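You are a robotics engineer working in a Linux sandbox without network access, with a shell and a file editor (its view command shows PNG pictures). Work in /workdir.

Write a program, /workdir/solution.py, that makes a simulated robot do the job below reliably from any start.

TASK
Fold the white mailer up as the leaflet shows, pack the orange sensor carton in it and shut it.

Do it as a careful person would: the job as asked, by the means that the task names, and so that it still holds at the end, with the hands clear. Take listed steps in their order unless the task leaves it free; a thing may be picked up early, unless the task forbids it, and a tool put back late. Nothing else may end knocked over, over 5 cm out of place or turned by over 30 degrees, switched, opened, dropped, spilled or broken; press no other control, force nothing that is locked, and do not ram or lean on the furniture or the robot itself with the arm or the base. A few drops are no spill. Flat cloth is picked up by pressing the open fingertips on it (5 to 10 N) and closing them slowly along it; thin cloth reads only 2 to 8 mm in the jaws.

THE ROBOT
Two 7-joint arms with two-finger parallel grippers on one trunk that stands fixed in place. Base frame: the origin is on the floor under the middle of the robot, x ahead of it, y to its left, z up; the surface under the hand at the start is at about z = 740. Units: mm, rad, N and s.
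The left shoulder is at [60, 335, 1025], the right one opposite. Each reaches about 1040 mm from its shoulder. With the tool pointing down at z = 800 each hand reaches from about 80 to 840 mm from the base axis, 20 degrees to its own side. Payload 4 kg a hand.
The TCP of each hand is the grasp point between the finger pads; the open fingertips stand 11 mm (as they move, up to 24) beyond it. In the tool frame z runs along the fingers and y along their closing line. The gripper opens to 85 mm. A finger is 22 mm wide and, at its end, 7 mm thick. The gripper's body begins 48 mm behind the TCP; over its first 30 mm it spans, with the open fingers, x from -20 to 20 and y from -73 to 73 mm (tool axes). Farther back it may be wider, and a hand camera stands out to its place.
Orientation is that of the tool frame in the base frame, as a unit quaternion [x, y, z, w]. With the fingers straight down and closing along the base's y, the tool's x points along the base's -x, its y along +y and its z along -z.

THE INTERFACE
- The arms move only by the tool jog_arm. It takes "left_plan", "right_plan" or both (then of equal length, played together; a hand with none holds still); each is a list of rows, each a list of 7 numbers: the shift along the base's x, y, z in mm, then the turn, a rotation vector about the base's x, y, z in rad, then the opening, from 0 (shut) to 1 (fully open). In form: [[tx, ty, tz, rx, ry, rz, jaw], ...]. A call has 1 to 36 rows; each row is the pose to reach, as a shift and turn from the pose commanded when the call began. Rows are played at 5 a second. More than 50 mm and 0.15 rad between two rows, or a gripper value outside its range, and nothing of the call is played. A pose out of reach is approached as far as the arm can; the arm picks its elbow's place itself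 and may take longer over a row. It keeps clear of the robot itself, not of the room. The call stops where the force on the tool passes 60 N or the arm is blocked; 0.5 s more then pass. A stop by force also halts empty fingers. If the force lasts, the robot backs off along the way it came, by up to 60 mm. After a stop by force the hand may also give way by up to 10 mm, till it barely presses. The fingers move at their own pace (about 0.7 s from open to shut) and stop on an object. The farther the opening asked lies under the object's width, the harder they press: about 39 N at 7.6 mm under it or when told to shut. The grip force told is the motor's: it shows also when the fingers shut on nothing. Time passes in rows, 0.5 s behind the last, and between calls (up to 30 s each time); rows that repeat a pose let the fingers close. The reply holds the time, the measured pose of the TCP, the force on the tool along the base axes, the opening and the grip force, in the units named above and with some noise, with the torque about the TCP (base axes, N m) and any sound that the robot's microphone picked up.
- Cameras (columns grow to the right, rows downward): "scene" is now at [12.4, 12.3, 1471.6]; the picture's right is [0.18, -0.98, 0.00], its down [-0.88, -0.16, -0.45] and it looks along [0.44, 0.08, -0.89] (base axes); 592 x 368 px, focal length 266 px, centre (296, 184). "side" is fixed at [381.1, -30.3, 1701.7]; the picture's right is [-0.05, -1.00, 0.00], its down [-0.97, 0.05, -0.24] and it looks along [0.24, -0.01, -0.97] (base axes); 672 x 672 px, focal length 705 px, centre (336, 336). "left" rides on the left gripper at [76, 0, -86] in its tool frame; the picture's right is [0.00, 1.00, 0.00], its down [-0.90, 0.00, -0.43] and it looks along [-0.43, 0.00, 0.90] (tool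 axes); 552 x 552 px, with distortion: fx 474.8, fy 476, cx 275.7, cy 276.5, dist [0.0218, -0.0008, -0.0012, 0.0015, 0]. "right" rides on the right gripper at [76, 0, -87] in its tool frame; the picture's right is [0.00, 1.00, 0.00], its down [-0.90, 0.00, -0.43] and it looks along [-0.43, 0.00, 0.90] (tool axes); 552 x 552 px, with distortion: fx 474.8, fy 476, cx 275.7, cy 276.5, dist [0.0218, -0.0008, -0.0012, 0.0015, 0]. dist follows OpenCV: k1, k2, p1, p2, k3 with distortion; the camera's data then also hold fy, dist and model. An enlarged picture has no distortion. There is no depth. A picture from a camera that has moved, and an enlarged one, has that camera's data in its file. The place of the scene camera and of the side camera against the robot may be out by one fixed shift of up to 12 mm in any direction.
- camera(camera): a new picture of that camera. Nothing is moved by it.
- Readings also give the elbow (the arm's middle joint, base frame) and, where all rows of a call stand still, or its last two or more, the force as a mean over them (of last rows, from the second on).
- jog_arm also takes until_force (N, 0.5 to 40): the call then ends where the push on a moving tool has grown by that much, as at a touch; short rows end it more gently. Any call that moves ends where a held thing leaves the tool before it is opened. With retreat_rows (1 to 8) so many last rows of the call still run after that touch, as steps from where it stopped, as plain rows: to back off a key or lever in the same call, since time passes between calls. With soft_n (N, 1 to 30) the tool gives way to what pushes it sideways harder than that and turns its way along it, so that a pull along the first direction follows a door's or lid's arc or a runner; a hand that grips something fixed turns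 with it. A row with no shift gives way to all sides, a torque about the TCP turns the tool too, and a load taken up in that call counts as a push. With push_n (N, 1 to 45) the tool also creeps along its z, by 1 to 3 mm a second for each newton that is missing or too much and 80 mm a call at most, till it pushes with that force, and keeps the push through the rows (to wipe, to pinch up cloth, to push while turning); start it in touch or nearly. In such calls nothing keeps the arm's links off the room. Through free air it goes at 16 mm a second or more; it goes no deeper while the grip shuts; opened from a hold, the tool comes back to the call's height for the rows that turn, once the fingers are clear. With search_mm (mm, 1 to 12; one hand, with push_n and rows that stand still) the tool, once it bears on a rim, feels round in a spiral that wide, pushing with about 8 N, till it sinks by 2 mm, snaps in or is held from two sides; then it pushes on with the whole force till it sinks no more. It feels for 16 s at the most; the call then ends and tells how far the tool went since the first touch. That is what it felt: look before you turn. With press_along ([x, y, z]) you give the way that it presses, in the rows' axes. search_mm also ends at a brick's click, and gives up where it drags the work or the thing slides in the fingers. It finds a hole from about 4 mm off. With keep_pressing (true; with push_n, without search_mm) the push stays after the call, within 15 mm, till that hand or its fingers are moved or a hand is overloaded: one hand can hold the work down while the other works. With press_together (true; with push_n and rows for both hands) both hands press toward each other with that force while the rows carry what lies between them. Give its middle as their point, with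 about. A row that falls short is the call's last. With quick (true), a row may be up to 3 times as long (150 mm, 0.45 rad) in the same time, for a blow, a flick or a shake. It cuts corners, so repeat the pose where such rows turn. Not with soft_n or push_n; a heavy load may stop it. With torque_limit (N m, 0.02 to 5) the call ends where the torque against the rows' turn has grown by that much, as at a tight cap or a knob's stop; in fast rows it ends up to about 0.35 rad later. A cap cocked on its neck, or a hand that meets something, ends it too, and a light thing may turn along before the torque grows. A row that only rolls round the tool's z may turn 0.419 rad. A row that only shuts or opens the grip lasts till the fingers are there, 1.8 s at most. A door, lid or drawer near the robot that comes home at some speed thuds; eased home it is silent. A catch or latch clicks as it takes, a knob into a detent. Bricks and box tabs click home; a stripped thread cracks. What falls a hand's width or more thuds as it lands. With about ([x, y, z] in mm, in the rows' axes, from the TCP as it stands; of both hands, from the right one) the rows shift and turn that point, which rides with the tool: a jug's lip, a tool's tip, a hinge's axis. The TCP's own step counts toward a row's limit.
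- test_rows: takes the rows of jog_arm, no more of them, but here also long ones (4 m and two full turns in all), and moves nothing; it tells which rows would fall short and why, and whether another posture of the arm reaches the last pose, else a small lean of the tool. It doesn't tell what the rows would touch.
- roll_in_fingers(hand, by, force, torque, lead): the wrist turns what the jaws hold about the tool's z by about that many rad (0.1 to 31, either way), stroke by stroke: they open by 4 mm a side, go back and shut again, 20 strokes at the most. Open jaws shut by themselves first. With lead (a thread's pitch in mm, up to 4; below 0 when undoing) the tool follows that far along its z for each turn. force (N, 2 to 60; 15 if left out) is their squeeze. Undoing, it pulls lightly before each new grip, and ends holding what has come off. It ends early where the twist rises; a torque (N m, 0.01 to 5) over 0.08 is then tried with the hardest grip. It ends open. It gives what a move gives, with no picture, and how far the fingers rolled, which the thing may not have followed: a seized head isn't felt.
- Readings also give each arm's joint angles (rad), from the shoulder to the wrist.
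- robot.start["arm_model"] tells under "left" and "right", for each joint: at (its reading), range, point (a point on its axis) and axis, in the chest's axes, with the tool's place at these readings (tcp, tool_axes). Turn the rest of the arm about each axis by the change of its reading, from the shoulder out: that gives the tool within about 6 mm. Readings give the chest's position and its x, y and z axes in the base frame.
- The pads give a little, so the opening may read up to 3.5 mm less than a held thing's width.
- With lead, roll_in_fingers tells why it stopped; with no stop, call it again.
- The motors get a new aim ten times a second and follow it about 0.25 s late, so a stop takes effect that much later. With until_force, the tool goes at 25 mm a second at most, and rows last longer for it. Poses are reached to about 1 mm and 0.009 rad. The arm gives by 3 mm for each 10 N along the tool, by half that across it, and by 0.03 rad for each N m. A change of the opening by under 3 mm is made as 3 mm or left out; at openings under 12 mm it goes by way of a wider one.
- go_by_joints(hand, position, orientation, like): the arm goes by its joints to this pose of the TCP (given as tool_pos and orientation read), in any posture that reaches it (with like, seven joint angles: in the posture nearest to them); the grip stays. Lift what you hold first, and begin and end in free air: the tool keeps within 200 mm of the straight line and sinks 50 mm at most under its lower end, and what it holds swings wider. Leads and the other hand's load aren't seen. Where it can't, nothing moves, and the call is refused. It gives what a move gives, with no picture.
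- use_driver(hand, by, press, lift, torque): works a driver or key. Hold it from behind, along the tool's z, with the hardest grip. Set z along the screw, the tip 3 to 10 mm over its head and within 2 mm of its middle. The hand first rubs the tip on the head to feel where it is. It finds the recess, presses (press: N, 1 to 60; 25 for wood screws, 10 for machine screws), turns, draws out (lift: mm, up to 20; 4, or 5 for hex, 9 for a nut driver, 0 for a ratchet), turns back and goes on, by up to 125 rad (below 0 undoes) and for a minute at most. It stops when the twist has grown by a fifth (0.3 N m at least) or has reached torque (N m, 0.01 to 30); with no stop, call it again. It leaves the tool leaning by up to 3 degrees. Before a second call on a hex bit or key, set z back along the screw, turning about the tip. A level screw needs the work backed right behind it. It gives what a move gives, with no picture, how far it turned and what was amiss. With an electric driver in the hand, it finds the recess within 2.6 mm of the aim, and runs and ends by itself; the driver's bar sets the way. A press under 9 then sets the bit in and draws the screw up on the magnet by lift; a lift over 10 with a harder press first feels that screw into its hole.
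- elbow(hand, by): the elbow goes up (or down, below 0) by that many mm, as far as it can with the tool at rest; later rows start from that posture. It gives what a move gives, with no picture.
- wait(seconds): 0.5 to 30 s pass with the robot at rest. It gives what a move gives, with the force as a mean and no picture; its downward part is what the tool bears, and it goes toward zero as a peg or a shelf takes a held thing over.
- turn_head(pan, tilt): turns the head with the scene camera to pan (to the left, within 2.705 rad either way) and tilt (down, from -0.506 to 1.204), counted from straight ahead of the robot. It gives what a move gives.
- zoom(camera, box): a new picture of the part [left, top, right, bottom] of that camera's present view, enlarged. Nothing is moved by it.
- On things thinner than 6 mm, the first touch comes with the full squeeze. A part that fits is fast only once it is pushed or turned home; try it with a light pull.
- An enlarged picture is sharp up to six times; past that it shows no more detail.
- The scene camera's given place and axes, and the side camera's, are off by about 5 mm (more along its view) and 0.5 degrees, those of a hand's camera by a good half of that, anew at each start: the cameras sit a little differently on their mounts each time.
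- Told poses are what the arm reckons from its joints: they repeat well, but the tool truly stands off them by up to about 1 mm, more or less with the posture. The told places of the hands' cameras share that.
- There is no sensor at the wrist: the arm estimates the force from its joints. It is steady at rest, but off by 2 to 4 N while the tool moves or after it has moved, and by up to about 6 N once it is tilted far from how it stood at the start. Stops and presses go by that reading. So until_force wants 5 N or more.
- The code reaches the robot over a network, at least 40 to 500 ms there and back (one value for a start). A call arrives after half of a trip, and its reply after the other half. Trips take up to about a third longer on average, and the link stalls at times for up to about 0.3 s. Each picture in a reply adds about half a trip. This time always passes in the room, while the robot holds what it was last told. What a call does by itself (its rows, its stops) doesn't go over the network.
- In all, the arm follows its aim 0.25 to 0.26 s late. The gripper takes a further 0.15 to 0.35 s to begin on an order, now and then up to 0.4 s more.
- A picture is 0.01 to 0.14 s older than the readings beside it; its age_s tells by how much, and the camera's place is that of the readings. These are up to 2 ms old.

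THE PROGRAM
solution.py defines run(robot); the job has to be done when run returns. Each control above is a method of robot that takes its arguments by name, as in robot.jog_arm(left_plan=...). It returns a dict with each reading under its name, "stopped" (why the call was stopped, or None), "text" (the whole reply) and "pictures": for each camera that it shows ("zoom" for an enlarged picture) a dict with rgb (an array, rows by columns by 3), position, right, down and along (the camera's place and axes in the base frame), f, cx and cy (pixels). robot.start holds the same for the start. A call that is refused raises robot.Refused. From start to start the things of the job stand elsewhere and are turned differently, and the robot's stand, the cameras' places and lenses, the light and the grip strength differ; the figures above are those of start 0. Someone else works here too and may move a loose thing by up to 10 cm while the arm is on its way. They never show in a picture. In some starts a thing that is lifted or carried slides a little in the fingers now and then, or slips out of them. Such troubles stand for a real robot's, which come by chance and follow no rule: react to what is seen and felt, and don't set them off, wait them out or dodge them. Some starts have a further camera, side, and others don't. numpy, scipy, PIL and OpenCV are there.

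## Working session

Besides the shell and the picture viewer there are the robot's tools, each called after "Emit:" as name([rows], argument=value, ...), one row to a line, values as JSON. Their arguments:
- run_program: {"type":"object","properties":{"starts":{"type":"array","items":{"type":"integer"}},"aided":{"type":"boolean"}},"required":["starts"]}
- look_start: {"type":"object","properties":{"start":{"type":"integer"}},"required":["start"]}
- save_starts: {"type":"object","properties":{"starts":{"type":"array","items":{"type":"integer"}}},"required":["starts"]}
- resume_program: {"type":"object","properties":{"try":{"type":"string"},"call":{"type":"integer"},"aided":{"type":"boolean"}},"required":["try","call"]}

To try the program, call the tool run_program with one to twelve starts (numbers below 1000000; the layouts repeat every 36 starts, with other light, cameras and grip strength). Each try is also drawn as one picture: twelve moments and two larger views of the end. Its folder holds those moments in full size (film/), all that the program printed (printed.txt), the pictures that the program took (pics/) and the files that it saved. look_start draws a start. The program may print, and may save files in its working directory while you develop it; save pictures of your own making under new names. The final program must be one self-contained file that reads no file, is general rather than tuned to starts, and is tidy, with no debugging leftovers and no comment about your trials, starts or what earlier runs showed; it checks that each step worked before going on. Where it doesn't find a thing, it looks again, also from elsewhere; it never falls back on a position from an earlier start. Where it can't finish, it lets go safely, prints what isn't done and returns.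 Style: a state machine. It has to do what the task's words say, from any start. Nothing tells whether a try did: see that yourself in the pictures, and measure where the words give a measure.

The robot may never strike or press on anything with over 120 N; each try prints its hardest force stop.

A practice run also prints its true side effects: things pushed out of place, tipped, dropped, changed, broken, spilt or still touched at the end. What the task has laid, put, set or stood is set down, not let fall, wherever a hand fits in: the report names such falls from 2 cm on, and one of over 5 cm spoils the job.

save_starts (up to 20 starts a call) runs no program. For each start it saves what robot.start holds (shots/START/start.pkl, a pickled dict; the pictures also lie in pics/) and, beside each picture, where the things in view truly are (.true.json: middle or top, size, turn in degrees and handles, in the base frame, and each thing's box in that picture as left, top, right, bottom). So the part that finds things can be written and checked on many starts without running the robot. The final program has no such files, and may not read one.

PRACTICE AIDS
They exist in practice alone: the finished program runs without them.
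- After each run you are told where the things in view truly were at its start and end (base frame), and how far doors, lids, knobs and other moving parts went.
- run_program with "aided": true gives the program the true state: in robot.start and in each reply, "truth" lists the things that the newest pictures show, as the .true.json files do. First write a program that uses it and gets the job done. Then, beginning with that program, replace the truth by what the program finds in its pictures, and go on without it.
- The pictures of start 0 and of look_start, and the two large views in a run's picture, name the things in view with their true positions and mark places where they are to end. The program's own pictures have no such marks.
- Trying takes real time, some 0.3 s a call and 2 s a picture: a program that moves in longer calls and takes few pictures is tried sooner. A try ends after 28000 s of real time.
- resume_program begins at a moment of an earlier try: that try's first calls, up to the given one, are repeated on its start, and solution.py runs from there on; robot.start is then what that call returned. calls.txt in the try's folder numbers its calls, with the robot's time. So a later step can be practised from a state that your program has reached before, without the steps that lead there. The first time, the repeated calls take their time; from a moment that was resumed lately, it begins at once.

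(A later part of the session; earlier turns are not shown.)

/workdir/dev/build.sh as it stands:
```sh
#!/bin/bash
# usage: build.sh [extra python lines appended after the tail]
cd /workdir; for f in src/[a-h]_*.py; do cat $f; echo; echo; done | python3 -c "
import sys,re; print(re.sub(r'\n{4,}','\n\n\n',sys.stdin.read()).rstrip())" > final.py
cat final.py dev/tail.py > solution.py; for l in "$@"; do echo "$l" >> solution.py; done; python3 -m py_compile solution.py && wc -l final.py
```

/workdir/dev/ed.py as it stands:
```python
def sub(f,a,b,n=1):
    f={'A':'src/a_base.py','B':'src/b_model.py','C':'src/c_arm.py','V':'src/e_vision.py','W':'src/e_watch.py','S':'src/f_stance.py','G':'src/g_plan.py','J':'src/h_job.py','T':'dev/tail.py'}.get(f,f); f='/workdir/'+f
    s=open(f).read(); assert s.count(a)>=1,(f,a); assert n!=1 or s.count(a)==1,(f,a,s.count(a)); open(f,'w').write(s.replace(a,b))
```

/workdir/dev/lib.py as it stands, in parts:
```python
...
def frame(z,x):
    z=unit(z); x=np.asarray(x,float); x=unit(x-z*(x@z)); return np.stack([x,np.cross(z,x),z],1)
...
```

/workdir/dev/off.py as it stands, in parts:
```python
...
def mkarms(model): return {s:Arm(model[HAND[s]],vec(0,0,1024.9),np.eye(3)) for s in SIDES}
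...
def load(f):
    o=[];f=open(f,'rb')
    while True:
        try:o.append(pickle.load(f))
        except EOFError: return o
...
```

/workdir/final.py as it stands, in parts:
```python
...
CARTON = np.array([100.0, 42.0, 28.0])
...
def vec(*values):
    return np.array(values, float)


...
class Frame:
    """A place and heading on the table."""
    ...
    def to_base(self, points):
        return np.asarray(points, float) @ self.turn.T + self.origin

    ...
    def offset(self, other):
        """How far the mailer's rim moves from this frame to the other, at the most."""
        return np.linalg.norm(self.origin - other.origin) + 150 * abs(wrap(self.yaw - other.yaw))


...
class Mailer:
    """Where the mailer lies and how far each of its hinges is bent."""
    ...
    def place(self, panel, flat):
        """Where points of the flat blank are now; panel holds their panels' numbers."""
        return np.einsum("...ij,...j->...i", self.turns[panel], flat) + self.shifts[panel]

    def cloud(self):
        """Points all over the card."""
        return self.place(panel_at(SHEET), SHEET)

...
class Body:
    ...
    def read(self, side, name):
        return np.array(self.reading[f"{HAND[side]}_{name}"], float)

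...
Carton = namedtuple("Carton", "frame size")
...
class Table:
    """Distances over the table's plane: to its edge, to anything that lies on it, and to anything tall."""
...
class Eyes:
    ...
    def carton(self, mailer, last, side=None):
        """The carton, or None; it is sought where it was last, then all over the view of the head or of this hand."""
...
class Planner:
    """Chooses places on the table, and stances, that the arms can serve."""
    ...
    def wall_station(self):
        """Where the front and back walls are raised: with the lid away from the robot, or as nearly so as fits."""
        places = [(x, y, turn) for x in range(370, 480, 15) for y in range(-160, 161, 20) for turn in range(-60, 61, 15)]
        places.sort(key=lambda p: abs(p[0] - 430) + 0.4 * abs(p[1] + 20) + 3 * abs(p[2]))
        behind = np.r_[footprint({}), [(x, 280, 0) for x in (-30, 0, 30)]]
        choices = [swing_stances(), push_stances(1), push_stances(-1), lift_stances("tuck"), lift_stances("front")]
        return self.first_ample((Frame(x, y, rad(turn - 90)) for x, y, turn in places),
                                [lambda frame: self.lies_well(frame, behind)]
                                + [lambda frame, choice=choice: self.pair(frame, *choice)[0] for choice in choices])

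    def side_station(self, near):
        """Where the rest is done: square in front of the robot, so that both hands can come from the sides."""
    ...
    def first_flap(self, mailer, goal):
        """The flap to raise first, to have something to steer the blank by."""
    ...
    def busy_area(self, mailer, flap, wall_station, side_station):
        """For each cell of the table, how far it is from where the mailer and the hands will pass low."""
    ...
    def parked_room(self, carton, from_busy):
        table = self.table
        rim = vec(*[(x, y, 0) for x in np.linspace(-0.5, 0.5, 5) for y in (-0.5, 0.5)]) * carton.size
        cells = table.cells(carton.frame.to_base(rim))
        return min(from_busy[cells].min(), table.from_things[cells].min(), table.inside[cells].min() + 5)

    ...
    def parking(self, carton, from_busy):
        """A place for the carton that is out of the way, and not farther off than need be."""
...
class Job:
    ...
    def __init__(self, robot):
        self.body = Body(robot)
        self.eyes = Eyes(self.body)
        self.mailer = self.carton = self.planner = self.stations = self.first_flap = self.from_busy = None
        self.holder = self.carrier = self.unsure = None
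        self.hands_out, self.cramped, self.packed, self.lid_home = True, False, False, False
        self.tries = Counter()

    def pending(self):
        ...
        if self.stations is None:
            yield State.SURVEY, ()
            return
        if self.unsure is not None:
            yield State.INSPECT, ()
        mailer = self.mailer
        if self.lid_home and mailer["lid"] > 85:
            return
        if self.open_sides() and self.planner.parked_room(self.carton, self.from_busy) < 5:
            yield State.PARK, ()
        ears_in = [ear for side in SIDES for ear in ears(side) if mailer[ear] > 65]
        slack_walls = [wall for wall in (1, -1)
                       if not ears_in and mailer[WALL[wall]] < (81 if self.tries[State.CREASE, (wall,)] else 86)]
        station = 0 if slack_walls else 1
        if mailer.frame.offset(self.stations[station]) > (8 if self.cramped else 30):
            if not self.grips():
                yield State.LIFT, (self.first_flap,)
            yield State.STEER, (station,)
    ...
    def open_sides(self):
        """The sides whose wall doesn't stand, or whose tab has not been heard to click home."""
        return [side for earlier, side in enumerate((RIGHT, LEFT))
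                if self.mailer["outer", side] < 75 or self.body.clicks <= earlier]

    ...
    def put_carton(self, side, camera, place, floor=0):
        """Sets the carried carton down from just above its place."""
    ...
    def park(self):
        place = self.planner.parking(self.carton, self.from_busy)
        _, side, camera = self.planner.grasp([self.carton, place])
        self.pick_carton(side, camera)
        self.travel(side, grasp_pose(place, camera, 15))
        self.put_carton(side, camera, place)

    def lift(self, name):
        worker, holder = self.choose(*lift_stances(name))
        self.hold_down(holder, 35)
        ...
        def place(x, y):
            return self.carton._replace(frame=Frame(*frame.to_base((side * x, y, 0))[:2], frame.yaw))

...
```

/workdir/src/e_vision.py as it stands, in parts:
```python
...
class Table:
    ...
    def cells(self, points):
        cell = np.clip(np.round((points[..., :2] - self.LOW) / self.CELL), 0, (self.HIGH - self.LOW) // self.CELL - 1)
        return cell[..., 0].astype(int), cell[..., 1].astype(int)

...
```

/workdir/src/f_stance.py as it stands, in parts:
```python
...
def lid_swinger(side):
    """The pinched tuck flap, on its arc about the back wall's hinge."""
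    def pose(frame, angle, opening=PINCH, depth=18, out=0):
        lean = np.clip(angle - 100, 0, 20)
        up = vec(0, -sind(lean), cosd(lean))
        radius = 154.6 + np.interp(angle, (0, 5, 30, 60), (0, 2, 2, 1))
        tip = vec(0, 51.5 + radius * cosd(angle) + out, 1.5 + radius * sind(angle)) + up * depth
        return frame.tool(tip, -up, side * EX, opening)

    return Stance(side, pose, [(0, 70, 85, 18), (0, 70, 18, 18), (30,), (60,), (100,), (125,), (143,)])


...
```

```bash
cd /workdir && cat > t17.py <<'P'
exec(open('/workdir/dev/off.py').read())
import sys
maps=pickle.load(open('/workdir/data/maps.pkl','rb'))
for s in map(int,sys.argv[1:]):
    st=pickle.load(open(f'/workdir/shots/{s}/start.pkl','rb')); mp,cp,td=maps[s]; t=Table.__new__(Table); t.__dict__.update(td)
    m=Mailer(Frame(*mp)); c=Carton(Frame(*cp),CARTON); P=Planner(mkarms(st['arm_model']),t)
    a=P.wall_station(); b=P.side_station(a); f=P.first_flap(m,a); fb=P.busy_area(m,f,a,b)
    out=[]
    for i in range(3):
        r=P.parked_room(c,fb); out.append('%s room %.1f'%(c.frame.place.round(1),r))
        if r>=5: break
        c=P.parking(c,fb)
    print(s,a.place.round(2),b.place.round(2),f,*out,flush=True)
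P
(python3 t17.py $(seq 0 17) > o1.txt 2>&1 &  python3 t17.py $(seq 18 35) > o2.txt 2>&1; wait); cat o1.txt o2.txt | sed 's/  */ /g'
```

```text
0 [430. -40. -1.57] [430. -40. -1.57] front [610. 83. -1.8] room 0.0 [664. 152. -1.8] room 25.6
1 [415. 20. -1.57] [415. 20. -1.57] front [616. 205. -0.7] room 0.0 [676. 176. -0.7] room 25.6
2 [430. -40. -1.57] [430. -40. -1.57] front [385. -15. -0.2] room 0.0 [628. 320. 0.1] room 25.6
3 [430. -60. -1.57] [430. -60. -1.57] front [526. 137. -1.2] room 0.0 [628. 236. -1.2] room 26.4
4 [400. -20. -1.57] [415. -20. -1.57] front [677. 131. -0.3] room 44.8
5 [385. -20. -2.09] [430. -20. -1.57] front [469. 178. -0.4] room 0.0 [664. 248. 0.4] room 22.6
6 [415. 20. -1.57] [415. 20. -1.57] front [400. 185. 1.] room 0.0 [580. 380. 1.] room 25.6
7 [430. -60. -2.09] [460. -40. -1.57] front [625. 54. 0.8] room 0.0 [676. 80. 0.8] room 30.4
8 [445. 140. -1.57] [430. 80. -1.57] front [485. 282. -1.8] room 0.0 [592. 344. -1.6] room 4.0 [592. 344. -1.6] room 4.0
9 [445. 140. -1.57] [475. 20. -1.43] front [529. 302. 3.] room 0.0 [544. 380. 2.8] room 16.0
10 [430. -40. -1.57] [430. -40. -1.57] front [461. 119. -2.4] room 0.0 [688. 116. -3.7] room 26.4
11 [430. -40. -1.57] [430. -40. -1.57] front [377. 59. -1.1] room 0.0 [592. 284. -1.1] room 25.6
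12 [430. -20. -1.31] [430. -20. -1.57] front [528. 74. -1.2] room 0.0 [640. 284. -2.5] room 21.8
13 [415. 20. -1.57] [415. 20. -1.57] front [431. 167. 2.1] room 0.0 [664. 188. 2.1] room 28.8
14 [430. -40. -1.57] [430. -40. -1.57] tuck [450. 100. 0.5] room 0.0 [616. 320. 0.5] room 31.2
15 [430. -40. -1.57] [430. -40. -1.57] front [551. 68. 0.6] room 0.0 [736. 140. 0.6] room 25.6
16 [430. -20. -1.31] [430. -20. -1.57] front [562. 128. -2.1] room 0.0 [676. 188. -2.1] room 25.0
17 [370. -20. -1.57] [430. -20. -1.57] front [473. 145. 1.4] room 0.0 [652. 140. 1.4] room 28.8
18 [430. -40. -1.57] [430. -40. -1.57] front [481. 122. 1.2] room 0.0 [628. 296. 1.2] room 30.4
19 [415. 20. -1.57] [415. 60. -1.43] front [426. 220. 2.7] room 0.0 [712. 104. 2.2] room 23.2
20 [385. -40. -1.57] [415. -40. -1.57] front [577. 75. -2.8] room 0.0 [664. 140. -2.6] room 25.0
21 [430. -40. -1.83] [430. -20. -1.57] front [477. 64. -0.7] room 0.0 [652. 92. -0.4] room 25.6
22 [430. 0. -1.05] [430. -20. -1.57] front [579. 60. -1.] room 0.0 [736. 128. 0.] room 8.8
23 [415. -20. -1.57] [415. -20. -1.57] front [514. 99. 0.] room 0.0 [676. 116. 0.] room 26.4
24 [415. 20. -1.57] [415. 20. -1.57] front [444. 228. 2.8] room 0.0 [556. 368. 2.8] room 25.6
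25 [430. 0. -1.83] [430. 0. -1.57] front [518. 163. 2.2] room 0.0 [652. 236. 2.2] room 25.6
26 [415. 20. -1.57] [415. 20. -1.57] front [374. 71. 0.4] room 0.0 [604. 368. 0.6] room 26.4
27 [415. -20. -1.57] [415. -20. -1.57] front [580. 130. -2.4] room 0.0 [700. 128. -2.4] room 25.6
28 [430. -20. -1.31] [430. -20. -1.57] front [611. 171. -2.4] room 0.0 [652. 260. -2.4] room 25.6
29 [415. 20. -1.57] [415. 20. -1.57] front [542. 365. -1.5] room 0.0 [580. 392. -1.5] room 25.6
30 [430. -40. -1.57] [430. -40. -1.57] front [562. 132. 1.7] room 0.0 [676. 116. 2.5] room 25.6
31 [430. -40. -1.57] [430. -40. -1.57] front [573. 131. -0.6] room 0.0 [688. 380. -0.6] room 25.0
32 [430. -40. -1.57] [430. -40. -1.57] front [549. 165. 2.5] room 0.0 [640. 236. 2.5] room 25.6
33 [370. -20. -1.05] [430. -20. -1.57] front [536. 152. 0.7] room 0.0 [652. 260. -0.1] room 25.6
34 [415. 20. -1.57] [415. 20. -1.57] front [499. 172. -1.3] room 0.0 [556. 404. -1.9] room 30.6
35 [430. 20. -1.31] [430. -20. -1.57] front [630. 122. 3.1] room 0.0 [736. 164. 3.1] room 24.8
```

```bash
cd /workdir && cat > t18.py <<'P'
exec(open('/workdir/dev/off.py').read())
import sys
maps=pickle.load(open('/workdir/data/maps.pkl','rb')); ims=[]
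for s in map(int,sys.argv[1:]):
    st=pickle.load(open(f'/workdir/shots/{s}/start.pkl','rb')); mp,cp,td=maps[s]; t=Table.__new__(Table); t.__dict__.update(td)
    m=Mailer(Frame(*mp)); c=Carton(Frame(*cp),CARTON); P=Planner(mkarms(st['arm_model']),t)
    a=P.wall_station(); b=P.side_station(a); f=P.first_flap(m,a); fb=P.busy_area(m,f,a,b); p=P.parking(c,fb)
    im=np.zeros(t.inside.shape+(3,),np.uint8); im[t.inside>0]=(90,140,180); im[t.from_things<=0]=(0,0,200); im[fb<=0]//=2; im[fb<=0]+=np.uint8((100,60,0))
    im[t.cells(m.cloud())]=255
    for k,col in((c,(0,255,255)),(p,(0,255,0))):
        im[t.cells(k.frame.to_base(vec(*[(x,y,0) for x in range(-50,51,2) for y in range(-21,22,2)])))]=col
    ims.append(cv2.resize(im[::-1,::-1],None,fx=1.5,fy=1.5,interpolation=0))
cv2.imwrite('pics/m.png',np.hstack(ims))
P
python3 t18.py 8 9 22; grep -n "class Table" -A48 src/e_vision.py
```

```text
335:class Table:
336-    """Distances over the table's plane: to its edge, to anything that lies on it, and to anything tall."""
337-
338-    CELL, LOW, HIGH = 4.0, vec(0, -700), vec(1100, 700)
339-
340-    def __init__(self, view, mailer, carton):
341-        grid = table_grid(self.LOW, self.HIGH, self.CELL)
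342-        known = view.silhouette(mailer)
343-        cv2.fillConvexPoly(known, carton_faces(view.camera, carton, 0)[0], 1, shift=4)
344-        known = cv2.dilate(known, np.ones((7, 7), np.uint8)) | (view.clear == 0)
345-        known = view.on_table(np.float32(known), grid) > 0
346-        red, green = (np.log(view.rgb[..., i] / view.wood_colour[i]) for i in (0, 1))
347-        woody = (view.warmth > -0.17) & (view.light > 0.45) & (np.abs(red - green + 0.03) < 0.14)
348-        wood = self.opened((view.on_table(np.float32(woody), grid) > 0.5) & ~known, 20)
349-        cord = cv2.morphologyEx(view.warmth, cv2.MORPH_BLACKHAT, np.ones((9, 9), np.uint8)) > 0.15
350-        _, labels = cv2.connectedComponents(np.uint8(wood | known))
351-        wood &= labels == labels[self.cells(mailer.frame.origin)]
352-        slab = cv2.fillConvexPoly(np.zeros(wood.shape, np.uint8), cv2.convexHull(cv2.findNonZero(np.uint8(wood))), 1)
353-        self.eye = view.camera.eye
354-        top = (slab > 0) & self.stretched(slab, 1 + SLAB_THICKNESS / (self.eye[2] - TABLE_Z))
355-        self.inside = self.distance(~top) - self.distance(top)
356-        free = ~known & (self.inside > 10)
357-        other = free & (view.on_table(np.float32(~woody), grid) > 0.5)
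358-        tall = other & (self.distance(self.opened(other, 28)) < 24)
359-        for factor in 1 + 0.02 * 2.0 ** np.arange(5):
360-            tall |= self.stretched(tall, factor)
361-        self.from_tall = self.distance(tall)
362-        self.from_things = self.distance(tall | (free & (view.on_table(np.float32(cord), grid) > 0.3)))
363-
364-    def stretched(self, mask, factor):
365-        """The mask, drawn out away from the camera."""
366-        stretch = cv2.getRotationMatrix2D(((self.eye[:2] - self.LOW) / self.CELL)[::-1], 0, factor)
367-        return cv2.warpAffine(np.uint8(mask), stretch, mask.shape[::-1]) > 0
368-
369-    def opened(self, mask, width):
370-        return cv2.morphologyEx(np.uint8(mask), cv2.MORPH_OPEN, np.ones((int(width / self.CELL),) * 2, np.uint8)) > 0
371-
372-    def distance(self, mask):
373-        return np.minimum(cv2.distanceTransform(np.uint8(~mask), cv2.DIST_L2, 5), 125) * self.CELL
374-
375-    def cells(self, points):
376-        cell = np.clip(np.round((points[..., :2] - self.LOW) / self.CELL), 0, (self.HIGH - self.LOW) // self.CELL - 1)
377-        return cell[..., 0].astype(int), cell[..., 1].astype(int)
378-
379-    def room(self, balls):
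380-        """How far these balls are from the leaflet, which leans away from the robot."""
381-        height = balls[:, 2] - TABLE_Z
382-        below = balls[:, :2] + unit(self.eye[:2] - balls[:, :2]) * 0.35 * np.maximum(height, 0)[:, None]
383-        return (np.hypot(self.from_tall[self.cells(below)], np.maximum(height - TALLEST, 0)) - balls[:, 3]).min()
```

View /workdir/pics/m.png

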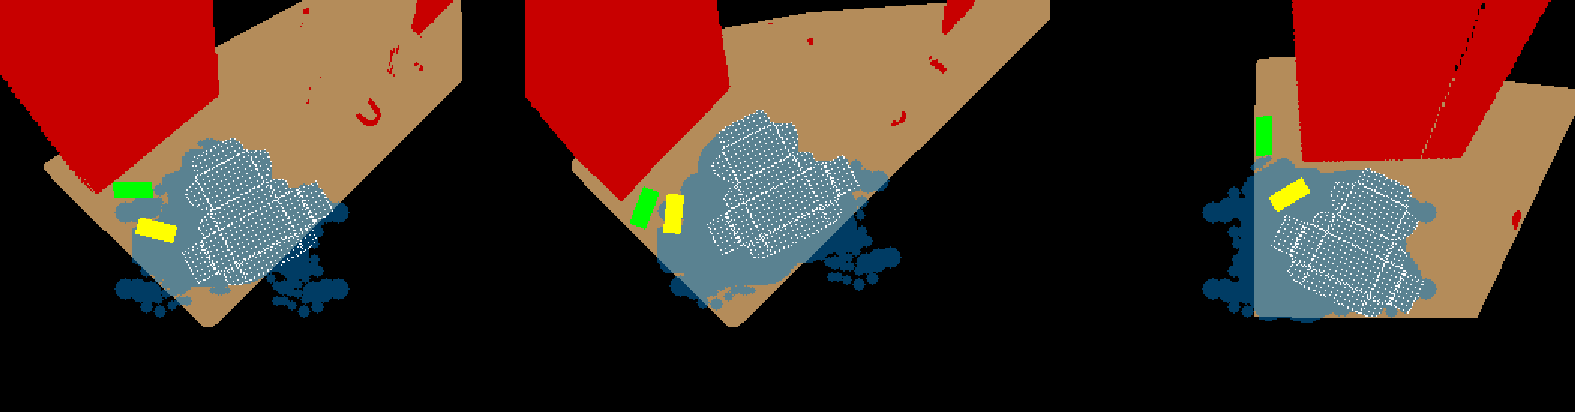

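```bash
cd /workdir && grep -A12 "== 21 26 PARK" data/log_055_80.txt | cut -c1-200 | grep -v RESUME; grep -h "SETBACK" data/log_055_80.txt | head; grep -A14 "== 24 50 PARK" data/log_056_116.txt | cut -c1-160 | grep -v RESUME
```

```text
== 21 26 PARK
SETBACK there is no place for the carton out of the way
== 21 26 WITHDRAW
  22 48 L(-0 0 1|30.4) R(1 -1 -0|30.4)  l[-370  131  276] m0.75/J6 r[ 335 -248  277] m0.76/J6 @480,12,-62.0  t0 
== 22 48 INSPECT
  mailer err -0.3,-0.1,0.2 {} share 0.99 views 1 cpu 0.1
  CARTON [484.6 283.5] 76 42.0 q 0.92 [485.0, 282.0, 754.0] -104.0
->  PARK @480,12,-61.8  
== 24 48 PARK
SETBACK there is no place for the carton out of the way
== 24 48 WITHDRAW
  25 62 L(0 0 -0|30.4) R(2 0 3|30.4)  l[-370  131  276] m0.76/J6 r[ 335 -248  277] m0.76/J6 @480,12,-62.0  t0 
SETBACK there is no place for the carton out of the way
SETBACK there is no place for the carton out of the way
SETBACK there is no place for the carton out of the way
SETBACK there is no place for the carton out of the way
SETBACK there is no place for the carton out of the way
== 24 50 PARK
  25 57 L(-1 2 1|70.3) R(-0 1 0|30.0)  l[-236  132   91] m0.67/J4 @480,12,-62.0  t0 
  CARTON [486.1 285.9] 76 42.0 q 0.96 [485.0, 282.0, 754.0] -104.0
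  27 60 L(0 -0 1|70.3) R(-0 1 0|30.0)  l[-239  134   21] m0.61/J4 @480,12,-62.0  t0 
  28 63 L(-1 -0 0|42.0) R(-0 1 0|30.0)  l[-239  134   15] m0.61/J4 @480,12,-62.0  t0 
  29 64 L(0 1 1|42.0) R(-0 1 0|30.0)  l[-239  134   30] m0.62/J4 @480,12,-62.0  t0 
  30 66 L(-1 0 -0|42.0) R(0 1 0|30.0)  l[-13 298  29] m0.61/J4 @480,12,-62.0  t0 
  31 67 L(-1 0 0|42.0) R(0 1 0|30.0)  l[-13 297  24] m0.59/J4 @480,12,-62.0  t0 
  32 68 L(-1 -1 1|42.0) R(0 1 0|30.0)  l[-13 297  16] m0.60/J4 @480,12,-62.0  t0 
  33 71 L(-0 0 -0|50.4) R(0 1 1|30.0)  l[-13 297  74] m0.53/J4 @480,12,-62.0  t0 
== 33 71 WITHDRAW
  34 75 L(-0 -0 -0|30.4) R(-0 0 0|30.0)  l[-370  129  276] m0.76/J6 r[ 335 -248  277] m0.76/J6 @480,12,-62.0  t0 
== 34 75 INSPECT
  35 79 L(-0 1 1|85.2) R(-1 -0 0|30.0)  l[-82  72 299] m0.53/J6 @480,12,-62.0  t0 
  mailer err 3.5,-1.4,0.0 {} hand share 0.66,0.66,0.66 views 1 cpu 0.3
```

```bash
cd /workdir && cat o1.txt o2.txt | sed 's/  */ /g' > new_st.txt; cp src/f_stance.py /tmp/f_new.py; sed -i 's/(60,), (100,), (125,), (143,)\])/(60,), (100,), (130,), (155,)])/' src/f_stance.py; dev/build.sh; (python3 t17.py $(seq 0 17) > o1.txt 2>&1 &  python3 t17.py $(seq 18 35) > o2.txt 2>&1; wait); cat o1.txt o2.txt | sed 's/  */ /g' > old_st.txt; cp /tmp/f_new.py src/f_stance.py; diff old_st.txt new_st.txt
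```

```text
1914 final.py
9,10c9,10
< 8 [415. 100. -1.83] [430. 80. -1.57] front [485. 282. -1.8] room 0.0 [664. 236. -0.5] room 20.0
< 9 [430. 80. -1.83] [475. 20. -1.43] front [529. 302. 3.] room 0.0 [676. 260. 2.3] room 25.6
---
> 8 [445. 140. -1.57] [430. 80. -1.57] front [485. 282. -1.8] room 0.0 [592. 344. -1.6] room 4.0 [592. 344. -1.6] room 4.0
> 9 [445. 140. -1.57] [475. 20. -1.43] front [529. 302. 3.] room 0.0 [544. 380. 2.8] room 16.0
```

```bash
cd /workdir && python3 - <<'P'
exec(open('dev/ed.py').read())
sub('G','''for y in range(-160, 161, 20) for turn in range(-60, 61, 15)]''','''for y in range(-120, 121, 20) for turn in range(-60, 61, 15)]''')
sub('J','''        if self.open_sides() and self.planner.parked_room(self.carton, self.from_busy) < 5:
''','''        parked = self.parking and self.carton.frame.offset(self.parking.frame) < 20
        if self.open_sides() and not parked and self.planner.parked_room(self.carton, self.from_busy) < 5:
''')
sub('J','''        self.holder = self.carrier = self.unsure = None
''','''        self.parking = self.holder = self.carrier = self.unsure = None
''')
sub('J','''        self.put_carton(side, camera, place)

''','''        self.put_carton(side, camera, place)
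        self.parking = place

''')
P
dev/build.sh; (python3 t17.py 8 7 > o1.txt 2>&1 &  python3 t17.py 9 19 > o2.txt 2>&1; wait); cat o1.txt o2.txt | sed 's/  */ /g'; python3 dev/dry2.py coarse 8 9 | cut -c1-150
```

```text
1916 final.py
8 [415. 100. -1.83] [430. 80. -1.57] front [485. 282. -1.8] room 0.0 [664. 236. -0.5] room 20.0
7 [430. -60. -2.09] [460. -40. -1.57] front [625. 54. 0.8] room 0.0 [676. 80. 0.8] room 30.4
9 [430. 80. -1.83] [475. 20. -1.43] front [529. 302. 3.] room 0.0 [676. 260. 2.3] room 25.6
19 [415. 20. -1.57] [415. 60. -1.43] front [426. 220. 2.7] room 0.0 [712. 104. 2.2] room 23.2
--- 8 {}
stations [array([415.  , 100.  ,  -1.83]), array([430.  ,  80.  ,  -1.57])]
end 815 cpu 9
--- 9 {}
86 LIFT('front',) r-J6:0.0
413 FOLD_EARS(-1,) l-J7:0.0
674 LOCK_SIDE(-1,) balls:-8.6
stations [array([430.  ,  80.  ,  -1.83]), array([475.  ,  20.  ,  -1.43])]
end 833 cpu 9
```

```bash
cd /workdir && dev/build.sh
```

```text
1916 final.py
```

Emit:
run_program(starts=[156,157,158,159,160,161,162,163,164,165,166,167], aided=true)

```text
start 156: the program ran to its end; ended at 1095 s after 417 calls; force stops 0; side effects: none; picture: runs/065_start156/film.png
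truly, at the start (base frame, mm): white mailer middle [592.0, -158.0, 741.0], turned -141.0 degrees; orange sensor carton middle [528.0, 74.0, 754.0], turned -70.0 degrees; white mailer inside top [594.0, -162.0, 743.0], turned -141.0 degrees; white mailer right inner wall middle [454.0, -270.0, 741.0], turned to -0.0 degrees (shut 90.0, open 0.0); white mailer right wall top middle [478.0, -251.0, 741.0], turned to -0.0 degrees (shut 90.0, open 0.0); white mailer right outer wall middle [502.0, -232.0, 741.0], turned to -0.0 degrees (shut 90.0, open 0.0); white mailer left front ear middle [626.0, -31.0, 741.0], turned to -0.0 degrees (shut 90.0, open 0.0); white mailer right back ear middle [557.0, -286.0, 741.0], turned to 0.0 degrees (shut 90.0, open 0.0); white mailer right front ear middle [460.0, -166.0, 741.0], turned to -0.0 degrees (shut 90.0, open 0.0); white mailer front wall middle [542.0, -97.0, 741.0], turned to 0.0 degrees (shut 90.0, open 0.0); white mailer right lid wing middle [615.0, -341.0, 741.0], turned to 0.0 degrees (shut 90.0, open 0.0); white mailer back wall middle [642.0, -220.0, 741.0], turned to -0.0 degrees (shut 90.0, open 0.0); white mailer left wall top middle [706.0, -66.0, 741.0], turned to -0.0 degrees (shut 90.0, open 0.0); white mailer left outer wall middle [682.0, -85.0, 741.0], turned to -0.0 degrees (shut 90.0, open 0.0); white mailer left inner wall middle [729.0, -47.0, 741.0], turned to -0.0 degrees (shut 90.0, open 0.0); white mailer lid middle [690.0, -280.0, 741.0], turned to -0.0 degrees (shut 90.0, open 0.0)
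truly, at the end (base frame, mm): white mailer middle [439.0, -24.0, 741.0], turned -90.0 degrees; orange sensor carton middle [438.0, -16.0, 757.0], turned 90.0 degrees; white mailer inside top [443.0, -24.0, 743.0], turned -90.0 degrees; white mailer right wall top middle [438.0, -109.0, 796.0], turned to 92.6 degrees (shut 90.0, open 0.0); white mailer right outer wall middle [438.0, -113.0, 769.0], turned to 89.5 degrees (shut 90.0, open 0.0); white mailer right front ear middle [409.0, -109.0, 768.0], turned to 89.4 degrees (shut 90.0, open 0.0); white mailer right inner wall middle [438.0, -106.0, 770.0], turned to 86.7 degrees (shut 90.0, open 0.0); white mailer right back ear middle [467.0, -110.0, 767.0], turned to 89.4 degrees (shut 90.0, open 0.0); white mailer right lid wing middle [439.0, -97.0, 775.0], turned to 103.2 degrees (shut 90.0, open 0.0); white mailer left wall top middle [439.0, 61.0, 796.0], turned to 92.4 degrees (shut 90.0, open 0.0); white mailer left outer wall middle [439.0, 64.0, 769.0], turned to 89.5 degrees (shut 90.0, open 0.0); white mailer left front ear middle [410.0, 61.0, 768.0], turned to 89.4 degrees (shut 90.0, open 0.0); white mailer left inner wall middle [439.0, 57.0, 770.0], turned to 86.8 degrees (shut 90.0, open 0.0); white mailer left back ear middle [468.0, 61.0, 767.0], turned to 89.4 degrees (shut 90.0, open 0.0); white mailer left lid wing middle [440.0, 48.0, 775.0], turned to 103.3 degrees (shut 90.0, open 0.0); white mailer lid middle [439.0, -24.0, 794.0], turned to 91.4 degrees (shut 90.0, open 0.0)
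truly, parts that move: white mailer right inner wall turns from 90 (shut) to 0 (open) degrees: -0 at the start, -0 to 111.1 on the way, 86.7 at the end; white mailer right wall top turns from 90 (shut) to 0 (open) degrees: -0 at the start, -2.3 to 94.9 on the way, 92.6 at the end; white mailer right outer wall turns from 90 (shut) to 0 (open) degrees: -0 at the start, -0.1 to 90.8 on the way, 89.5 at the end; white mailer left front ear turns from 90 (shut) to 0 (open) degrees: -0 at the start, -43.2 to 172 on the way, 89.4 at the end; white mailer right back ear turns from 90 (shut) to 0 (open) degrees: 0 at the start, -37.9 to 172 on the way, 89.4 at the end; white mailer right front ear turns from 90 (shut) to 0 (open) degrees: -0 at the start, -43.2 to 172 on the way, 89.4 at the end; white mailer front wall turns from 90 (shut) to 0 (open) degrees: 0 at the start, 0 to 152.3 on the way, 89.2 at the end; white mailer right lid wing turns from 90 (shut) to 0 (open) degrees: 0 at the start, 0 to 172 on the way, 103.2 at the end
The carton is packed and the mailer is shut.
t=1095 SHUT {} @439,-24,-90.0 fr=89 ba=91 li=91 tu=88 Lfe=89 Lbe=89 Lo=90 Lr=92 Li=87 Lw=103 Rfe=89 Rbe=89 Ro=90 Rr=93 Ri=87 Rw=103

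start 157: the program ran to its end; ended at 1016 s after 413 calls; force stops 0; side effects: none; picture: runs/065_start157/film.png
truly, at the start (base frame, mm): white mailer middle [565.0, -44.0, 741.0], turned -85.0 degrees; orange sensor carton middle [431.0, 167.0, 754.0], turned 120.0 degrees; white mailer inside top [569.0, -43.0, 743.0], turned -85.0 degrees; white mailer left inner wall middle [551.0, 133.0, 741.0], turned to -0.0 degrees (shut 90.0, open 0.0); white mailer left wall top middle [553.0, 103.0, 741.0], turned to -0.0 degrees (shut 90.0, open 0.0); white mailer left outer wall middle [556.0, 72.0, 741.0], turned to -0.0 degrees (shut 90.0, open 0.0); white mailer left front ear middle [479.0, 57.0, 741.0], turned to -0.0 degrees (shut 90.0, open 0.0); white mailer right front ear middle [497.0, -157.0, 741.0], turned to -0.0 degrees (shut 90.0, open 0.0); white mailer right outer wall middle [575.0, -159.0, 741.0], turned to -0.0 degrees (shut 90.0, open 0.0); white mailer right wall top middle [577.0, -190.0, 741.0], turned to -0.0 degrees (shut 90.0, open 0.0); white mailer left back ear middle [634.0, 70.0, 741.0], turned to 0.0 degrees (shut 90.0, open 0.0); white mailer right inner wall middle [580.0, -220.0, 741.0], turned to -0.0 degrees (shut 90.0, open 0.0); white mailer front wall middle [487.0, -50.0, 741.0], turned to 0.0 degrees (shut 90.0, open 0.0); white mailer right back ear middle [652.0, -144.0, 741.0], turned to 0.0 degrees (shut 90.0, open 0.0); white mailer left lid wing middle [714.0, 66.0, 741.0], turned to 0.0 degrees (shut 90.0, open 0.0); white mailer back wall middle [644.0, -37.0, 741.0], turned to -0.0 degrees (shut 90.0, open 0.0)
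truly, at the end (base frame, mm): white mailer middle [432.0, 21.0, 741.0], turned -88.0 degrees; orange sensor carton middle [430.0, 31.0, 757.0], turned -88.0 degrees; white mailer inside top [436.0, 21.0, 743.0], turned -88.0 degrees; white mailer left wall top middle [430.0, 106.0, 796.0], turned to 92.7 degrees (shut 90.0, open 0.0); white mailer left outer wall middle [429.0, 110.0, 769.0], turned to 89.5 degrees (shut 90.0, open 0.0); white mailer left front ear middle [400.0, 105.0, 768.0], turned to 89.6 degrees (shut 90.0, open 0.0); white mailer left back ear middle [458.0, 107.0, 767.0], turned to 89.4 degrees (shut 90.0, open 0.0); white mailer left inner wall middle [430.0, 102.0, 769.0], turned to 86.5 degrees (shut 90.0, open 0.0); white mailer left lid wing middle [431.0, 94.0, 775.0], turned to 103.2 degrees (shut 90.0, open 0.0); white mailer right wall top middle [435.0, -64.0, 796.0], turned to 91.4 degrees (shut 90.0, open 0.0); white mailer right outer wall middle [435.0, -67.0, 769.0], turned to 89.5 degrees (shut 90.0, open 0.0); white mailer right front ear middle [406.0, -65.0, 768.0], turned to 89.4 degrees (shut 90.0, open 0.0); white mailer right inner wall middle [435.0, -60.0, 770.0], turned to 87.9 degrees (shut 90.0, open 0.0); white mailer right back ear middle [464.0, -63.0, 767.0], turned to 89.4 degrees (shut 90.0, open 0.0); white mailer right lid wing middle [436.0, -51.0, 775.0], turned to 103.2 degrees (shut 90.0, open 0.0)
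truly, parts that move: white mailer left inner wall turns from 90 (shut) to 0 (open) degrees: -0 at the start, -0 to 109.4 on the way, 86.5 at the end; white mailer left wall top turns from 90 (shut) to 0 (open) degrees: -0 at the start, -2.3 to 94.7 on the way, 92.7 at the end; white mailer left outer wall turns from 90 (shut) to 0 (open) degrees: -0 at the start, -0.1 to 90.7 on the way, 89.5 at the end; white mailer left front ear turns from 90 (shut) to 0 (open) degrees: -0 at the start, -45.3 to 172 on the way, 89.6 at the end; white mailer right front ear turns from 90 (shut) to 0 (open) degrees: -0 at the start, -45.3 to 172 on the way, 89.4 at the end; white mailer right outer wall turns from 90 (shut) to 0 (open) degrees: -0 at the start, -0.4 to 90.7 on the way, 89.5 at the end; white mailer right wall top turns from 90 (shut) to 0 (open) degrees: -0 at the start, -2.3 to 95.1 on the way, 91.4 at the end; white mailer left back ear turns from 90 (shut) to 0 (open) degrees: 0 at the start, -38.6 to 172 on the way, 89.4 at the end
The carton is packed and the mailer is shut.
t=1016 SHUT {} @432,21,-88.0 fr=89 ba=91 li=91 tu=88 Lfe=90 Lbe=89 Lo=90 Lr=93 Li=86 Lw=103 Rfe=89 Rbe=89 Ro=90 Rr=91 Ri=88 Rw=103

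start 158: the program ran to its end; ended at 1062 s after 410 calls; force stops 0; side effects: none; picture: runs/065_start158/film.png
truly, at the start (base frame, mm): white mailer middle [671.0, -85.0, 741.0], turned 142.0 degrees; orange sensor carton middle [450.0, 100.0, 754.0], turned 28.0 degrees; white mailer inside top [669.0, -88.0, 743.0], turned 142.0 degrees; white mailer right lid wing middle [498.0, -149.0, 741.0], turned to 0.0 degrees (shut 90.0, open 0.0); white mailer right back ear middle [539.0, -80.0, 741.0], turned to 0.0 degrees (shut 90.0, open 0.0); white mailer tuck flap middle [530.0, -266.0, 741.0], turned to -0.0 degrees (shut 90.0, open 0.0); white mailer lid middle [575.0, -208.0, 741.0], turned to -0.0 degrees (shut 90.0, open 0.0); white mailer right inner wall middle [532.0, 24.0, 741.0], turned to -0.0 degrees (shut 90.0, open 0.0); white mailer right wall top middle [556.0, 6.0, 741.0], turned to -0.0 degrees (shut 90.0, open 0.0); white mailer back wall middle [623.0, -147.0, 741.0], turned to -0.0 degrees (shut 90.0, open 0.0); white mailer right outer wall middle [580.0, -13.0, 741.0], turned to -0.0 degrees (shut 90.0, open 0.0); white mailer right front ear middle [634.0, 42.0, 741.0], turned to -0.0 degrees (shut 90.0, open 0.0); white mailer left lid wing middle [651.0, -268.0, 741.0], turned to 0.0 degrees (shut 90.0, open 0.0); white mailer left back ear middle [708.0, -212.0, 741.0], turned to 0.0 degrees (shut 90.0, open 0.0)
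truly, at the end (base frame, mm): white mailer middle [446.0, -46.0, 741.0], turned -88.0 degrees; orange sensor carton middle [444.0, -39.0, 757.0], turned -88.0 degrees; white mailer inside top [450.0, -46.0, 743.0], turned -88.0 degrees; white mailer right wall top middle [449.0, -131.0, 796.0], turned to 92.9 degrees (shut 90.0, open 0.0); white mailer right outer wall middle [449.0, -134.0, 769.0], turned to 89.5 degrees (shut 90.0, open 0.0); white mailer right front ear middle [419.0, -132.0, 768.0], turned to 89.4 degrees (shut 90.0, open 0.0); white mailer right inner wall middle [448.0, -127.0, 769.0], turned to 86.3 degrees (shut 90.0, open 0.0); white mailer right lid wing middle [449.0, -118.0, 775.0], turned to 103.2 degrees (shut 90.0, open 0.0); white mailer right back ear middle [477.0, -130.0, 767.0], turned to 89.4 degrees (shut 90.0, open 0.0); white mailer lid middle [446.0, -46.0, 794.0], turned to 91.4 degrees (shut 90.0, open 0.0); white mailer left wall top middle [443.0, 39.0, 796.0], turned to 91.8 degrees (shut 90.0, open 0.0); white mailer front wall middle [394.0, -48.0, 769.0], turned to 89.3 degrees (shut 90.0, open 0.0); white mailer tuck flap middle [397.0, -48.0, 768.0], turned to 88.1 degrees (shut 90.0, open 0.0); white mailer left outer wall middle [443.0, 42.0, 769.0], turned to 89.5 degrees (shut 90.0, open 0.0)
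truly, parts that move: white mailer right lid wing turns from 90 (shut) to 0 (open) degrees: 0 at the start, 0 to 172 on the way, 103.2 at the end; white mailer right back ear turns from 90 (shut) to 0 (open) degrees: 0 at the start, -43.6 to 172 on the way, 89.4 at the end; white mailer tuck flap turns from 90 (shut) to 0 (open) degrees: -0 at the start, -35.5 to 115 on the way, 88.1 at the end; white mailer lid turns from 90 (shut) to 0 (open) degrees: -0 at the start, -9.1 to 91.4 on the way, 91.4 at the end; white mailer right inner wall turns from 90 (shut) to 0 (open) degrees: -0 at the start, -0 to 109.2 on the way, 86.3 at the end; white mailer right wall top turns from 90 (shut) to 0 (open) degrees: -0 at the start, -2.5 to 96.4 on the way, 92.9 at the end; white mailer back wall turns from 90 (shut) to 0 (open) degrees: -0 at the start, -0.1 to 152.2 on the way, 91.1 at the end; white mailer right outer wall turns from 90 (shut) to 0 (open) degrees: -0 at the start, -0 to 90.7 on the way, 89.5 at the end
The carton is packed and the mailer is shut.
t=1062 SHUT {} @446,-46,-88.0 fr=89 ba=91 li=91 tu=88 Lfe=90 Lbe=89 Lo=90 Lr=92 Li=88 Lw=103 Rfe=89 Rbe=89 Ro=90 Rr=93 Ri=86 Rw=103

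start 159: the program ran to its end; ended at 893 s after 406 calls; force stops 0; side effects: none; picture: runs/065_start159/film.png
truly, at the start (base frame, mm): white mailer middle [620.0, -192.0, 741.0], turned -19.0 degrees; orange sensor carton middle [551.0, 68.0, 754.0], turned 37.0 degrees; white mailer inside top [622.0, -189.0, 743.0], turned -19.0 degrees; white mailer left lid wing middle [580.0, -12.0, 741.0], turned to 0.0 degrees (shut 90.0, open 0.0); white mailer left back ear middle [544.0, -84.0, 741.0], turned to 0.0 degrees (shut 90.0, open 0.0); white mailer left inner wall middle [453.0, -135.0, 741.0], turned to -0.0 degrees (shut 90.0, open 0.0); white mailer left wall top middle [482.0, -145.0, 741.0], turned to -0.0 degrees (shut 90.0, open 0.0); white mailer left front ear middle [494.0, -231.0, 741.0], turned to -0.0 degrees (shut 90.0, open 0.0); white mailer left outer wall middle [511.0, -155.0, 741.0], turned to -0.0 degrees (shut 90.0, open 0.0); white mailer lid middle [671.0, -44.0, 741.0], turned to -0.0 degrees (shut 90.0, open 0.0); white mailer front wall middle [595.0, -267.0, 741.0], turned to 0.0 degrees (shut 90.0, open 0.0); white mailer tuck flap middle [695.0, 25.0, 741.0], turned to -0.0 degrees (shut 90.0, open 0.0); white mailer back wall middle [646.0, -117.0, 741.0], turned to -0.0 degrees (shut 90.0, open 0.0); white mailer right front ear middle [697.0, -301.0, 741.0], turned to -0.0 degrees (shut 90.0, open 0.0); white mailer right lid wing middle [763.0, -75.0, 741.0], turned to 0.0 degrees (shut 90.0, open 0.0); white mailer right outer wall middle [730.0, -230.0, 741.0], turned to -0.0 degrees (shut 90.0, open 0.0)
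truly, at the end (base frame, mm): white mailer middle [448.0, -49.0, 741.0], turned -91.0 degrees; orange sensor carton middle [446.0, -38.0, 757.0], turned 89.0 degrees; white mailer inside top [452.0, -49.0, 743.0], turned -91.0 degrees; white mailer right wall top middle [447.0, -134.0, 796.0], turned to 92.0 degrees (shut 90.0, open 0.0); white mailer right outer wall middle [447.0, -138.0, 769.0], turned to 89.5 degrees (shut 90.0, open 0.0); white mailer right front ear middle [418.0, -134.0, 768.0], turned to 89.4 degrees (shut 90.0, open 0.0); white mailer right inner wall middle [447.0, -130.0, 770.0], turned to 87.2 degrees (shut 90.0, open 0.0); white mailer right back ear middle [476.0, -135.0, 767.0], turned to 89.4 degrees (shut 90.0, open 0.0); white mailer right lid wing middle [448.0, -122.0, 775.0], turned to 103.0 degrees (shut 90.0, open 0.0); white mailer lid middle [449.0, -49.0, 794.0], turned to 91.4 degrees (shut 90.0, open 0.0); white mailer left wall top middle [449.0, 36.0, 796.0], turned to 92.3 degrees (shut 90.0, open 0.0); white mailer front wall middle [396.0, -48.0, 769.0], turned to 89.3 degrees (shut 90.0, open 0.0); white mailer tuck flap middle [399.0, -48.0, 768.0], turned to 88.1 degrees (shut 90.0, open 0.0)
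truly, parts that move: white mailer left lid wing turns from 90 (shut) to 0 (open) degrees: 0 at the start, 0 to 172 on the way, 103.2 at the end; white mailer left back ear turns from 90 (shut) to 0 (open) degrees: 0 at the start, -37.9 to 172 on the way, 89.4 at the end; white mailer left inner wall turns from 90 (shut) to 0 (open) degrees: -0 at the start, -0 to 109.9 on the way, 87 at the end; white mailer left wall top turns from 90 (shut) to 0 (open) degrees: -0 at the start, -2.2 to 93.5 on the way, 92.3 at the end; white mailer left front ear turns from 90 (shut) to 0 (open) degrees: -0 at the start, -51.4 to 172 on the way, 89.4 at the end; white mailer left outer wall turns from 90 (shut) to 0 (open) degrees: -0 at the start, -0.1 to 90.6 on the way, 89.5 at the end; white mailer lid turns from 90 (shut) to 0 (open) degrees: -0 at the start, -8.8 to 91.4 on the way, 91.4 at the end; white mailer front wall turns from 90 (shut) to 0 (open) degrees: 0 at the start, 0 to 154.5 on the way, 89.3 at the end
The carton is packed and the mailer is shut.
t=893 SHUT {} @448,-49,-91.0 fr=89 ba=91 li=91 tu=88 Lfe=89 Lbe=89 Lo=90 Lr=92 Li=87 Lw=103 Rfe=89 Rbe=89 Ro=90 Rr=92 Ri=87 Rw=103

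start 160: the program ran to its end; ended at 985 s after 446 calls; force stops 0; side effects: none; picture: runs/065_start160/film.png
truly, at the start (base frame, mm): white mailer middle [364.0, -143.0, 741.0], turned -99.0 degrees; orange sensor carton middle [562.0, 128.0, 754.0], turned -123.0 degrees; white mailer inside top [368.0, -144.0, 743.0], turned -99.0 degrees; white mailer right lid wing middle [503.0, -265.0, 741.0], turned to 0.0 degrees (shut 90.0, open 0.0); white mailer tuck flap middle [591.0, -181.0, 741.0], turned to -0.0 degrees (shut 90.0, open 0.0); white mailer right back ear middle [423.0, -262.0, 741.0], turned to 0.0 degrees (shut 90.0, open 0.0); white mailer lid middle [519.0, -169.0, 741.0], turned to -0.0 degrees (shut 90.0, open 0.0); blue plug middle [513.0, -440.0, 746.0], turned -90.0 degrees; blue plug middle [537.0, -484.0, 746.0], turned -90.0 degrees; white mailer back wall middle [442.0, -156.0, 741.0], turned to -0.0 degrees (shut 90.0, open 0.0); white mailer right outer wall middle [345.0, -258.0, 741.0], turned to -0.0 degrees (shut 90.0, open 0.0); white mailer right wall top middle [340.0, -288.0, 741.0], turned to -0.0 degrees (shut 90.0, open 0.0); blue patch lead middle [412.0, -463.0, 742.0]; white mailer right inner wall middle [335.0, -318.0, 741.0], turned to -0.0 degrees (shut 90.0, open 0.0); mailer leaflet middle [821.0, -196.0, 873.0], turned -90.0 degrees; green plug middle [513.0, -526.0, 746.0], turned -90.0 degrees
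truly, at the end (base frame, mm): white mailer middle [440.0, -26.0, 741.0], turned -91.0 degrees; orange sensor carton middle [438.0, -19.0, 757.0], turned 89.0 degrees; white mailer inside top [444.0, -26.0, 743.0], turned -91.0 degrees; blue patch lead middle [412.0, -463.0, 742.0]; blue plug middle [513.0, -440.0, 746.0], turned -90.0 degrees; blue plug middle [537.0, -484.0, 746.0], turned -90.0 degrees; green patch lead middle [412.0, -549.0, 742.0]; green plug middle [513.0, -526.0, 746.0], turned -90.0 degrees; green plug middle [537.0, -570.0, 746.0], turned -90.0 degrees; yellow plug middle [513.0, -612.0, 746.0], turned -90.0 degrees; white mailer right wall top middle [439.0, -111.0, 796.0], turned to 92.4 degrees (shut 90.0, open 0.0); yellow patch lead middle [412.0, -636.0, 742.0]; white mailer right outer wall middle [439.0, -114.0, 769.0], turned to 89.5 degrees (shut 90.0, open 0.0); white mailer right front ear middle [409.0, -110.0, 768.0], turned to 89.4 degrees (shut 90.0, open 0.0); white mailer right inner wall middle [439.0, -107.0, 770.0], turned to 86.8 degrees (shut 90.0, open 0.0); white mailer right back ear middle [467.0, -111.0, 767.0], turned to 89.4 degrees (shut 90.0, open 0.0)
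truly, parts that move: white mailer right lid wing turns from 90 (shut) to 0 (open) degrees: 0 at the start, 0 to 172 on the way, 103 at the end; white mailer tuck flap turns from 90 (shut) to 0 (open) degrees: -0 at the start, -35.6 to 116.5 on the way, 88.1 at the end; white mailer right back ear turns from 90 (shut) to 0 (open) degrees: 0 at the start, -42 to 172 on the way, 89.4 at the end; white mailer lid turns from 90 (shut) to 0 (open) degrees: -0 at the start, -8.8 to 91.4 on the way, 91.4 at the end; white mailer back wall turns from 90 (shut) to 0 (open) degrees: -0 at the start, -0.1 to 151.8 on the way, 91.2 at the end; white mailer right outer wall turns from 90 (shut) to 0 (open) degrees: -0 at the start, -1.3 to 90.7 on the way, 89.5 at the end; white mailer right wall top turns from 90 (shut) to 0 (open) degrees: -0 at the start, -2.5 to 97.8 on the way, 92.4 at the end; white mailer right inner wall turns from 90 (shut) to 0 (open) degrees: -0 at the start, -0 to 107.6 on the way, 86.8 at the end
Setback while trying to put the carton out of the way: the fingers don't have the carton any more
Setback while trying to pack the carton: the fingers don't have the carton
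The carton is packed and the mailer is shut.
t=985 SHUT {'PARK()': 2, 'PACK()': 2} @440,-26,-91.0 fr=89 ba=91 li=91 tu=88 Lfe=89 Lbe=89 Lo=90 Lr=93 Li=86 Lw=103 Rfe=89 Rbe=89 Ro=90 Rr=92 Ri=87 Rw=103

start 161: the program ran to its end; ended at 886 s after 415 calls; force stops 0; side effects: none; picture: runs/065_start161/film.png
truly, at the start (base frame, mm): white mailer middle [426.0, -110.0, 741.0], turned -66.0 degrees; orange sensor carton middle [473.0, 145.0, 754.0], turned 81.0 degrees; white mailer inside top [429.0, -108.0, 743.0], turned -66.0 degrees; white mailer right inner wall middle [498.0, -271.0, 741.0], turned to -0.0 degrees (shut 90.0, open 0.0); white mailer right wall top middle [486.0, -244.0, 741.0], turned to -0.0 degrees (shut 90.0, open 0.0); white mailer right outer wall middle [473.0, -216.0, 741.0], turned to -0.0 degrees (shut 90.0, open 0.0); white mailer left lid wing middle [529.0, 43.0, 741.0], turned to 0.0 degrees (shut 90.0, open 0.0); white mailer right back ear middle [541.0, -176.0, 741.0], turned to 0.0 degrees (shut 90.0, open 0.0); blue plug middle [513.0, -440.0, 746.0], turned -90.0 degrees; white mailer left back ear middle [453.0, 20.0, 741.0], turned to 0.0 degrees (shut 90.0, open 0.0); white mailer right front ear middle [399.0, -240.0, 741.0], turned to -0.0 degrees (shut 90.0, open 0.0); white mailer right lid wing middle [609.0, -134.0, 741.0], turned to 0.0 degrees (shut 90.0, open 0.0); blue plug middle [537.0, -484.0, 746.0], turned -90.0 degrees; white mailer left inner wall middle [353.0, 51.0, 741.0], turned to -0.0 degrees (shut 90.0, open 0.0); white mailer left wall top middle [366.0, 24.0, 741.0], turned to -0.0 degrees (shut 90.0, open 0.0); white mailer tuck flap middle [636.0, -16.0,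 741.0], turned to -0.0 degrees (shut 90.0, open 0.0)
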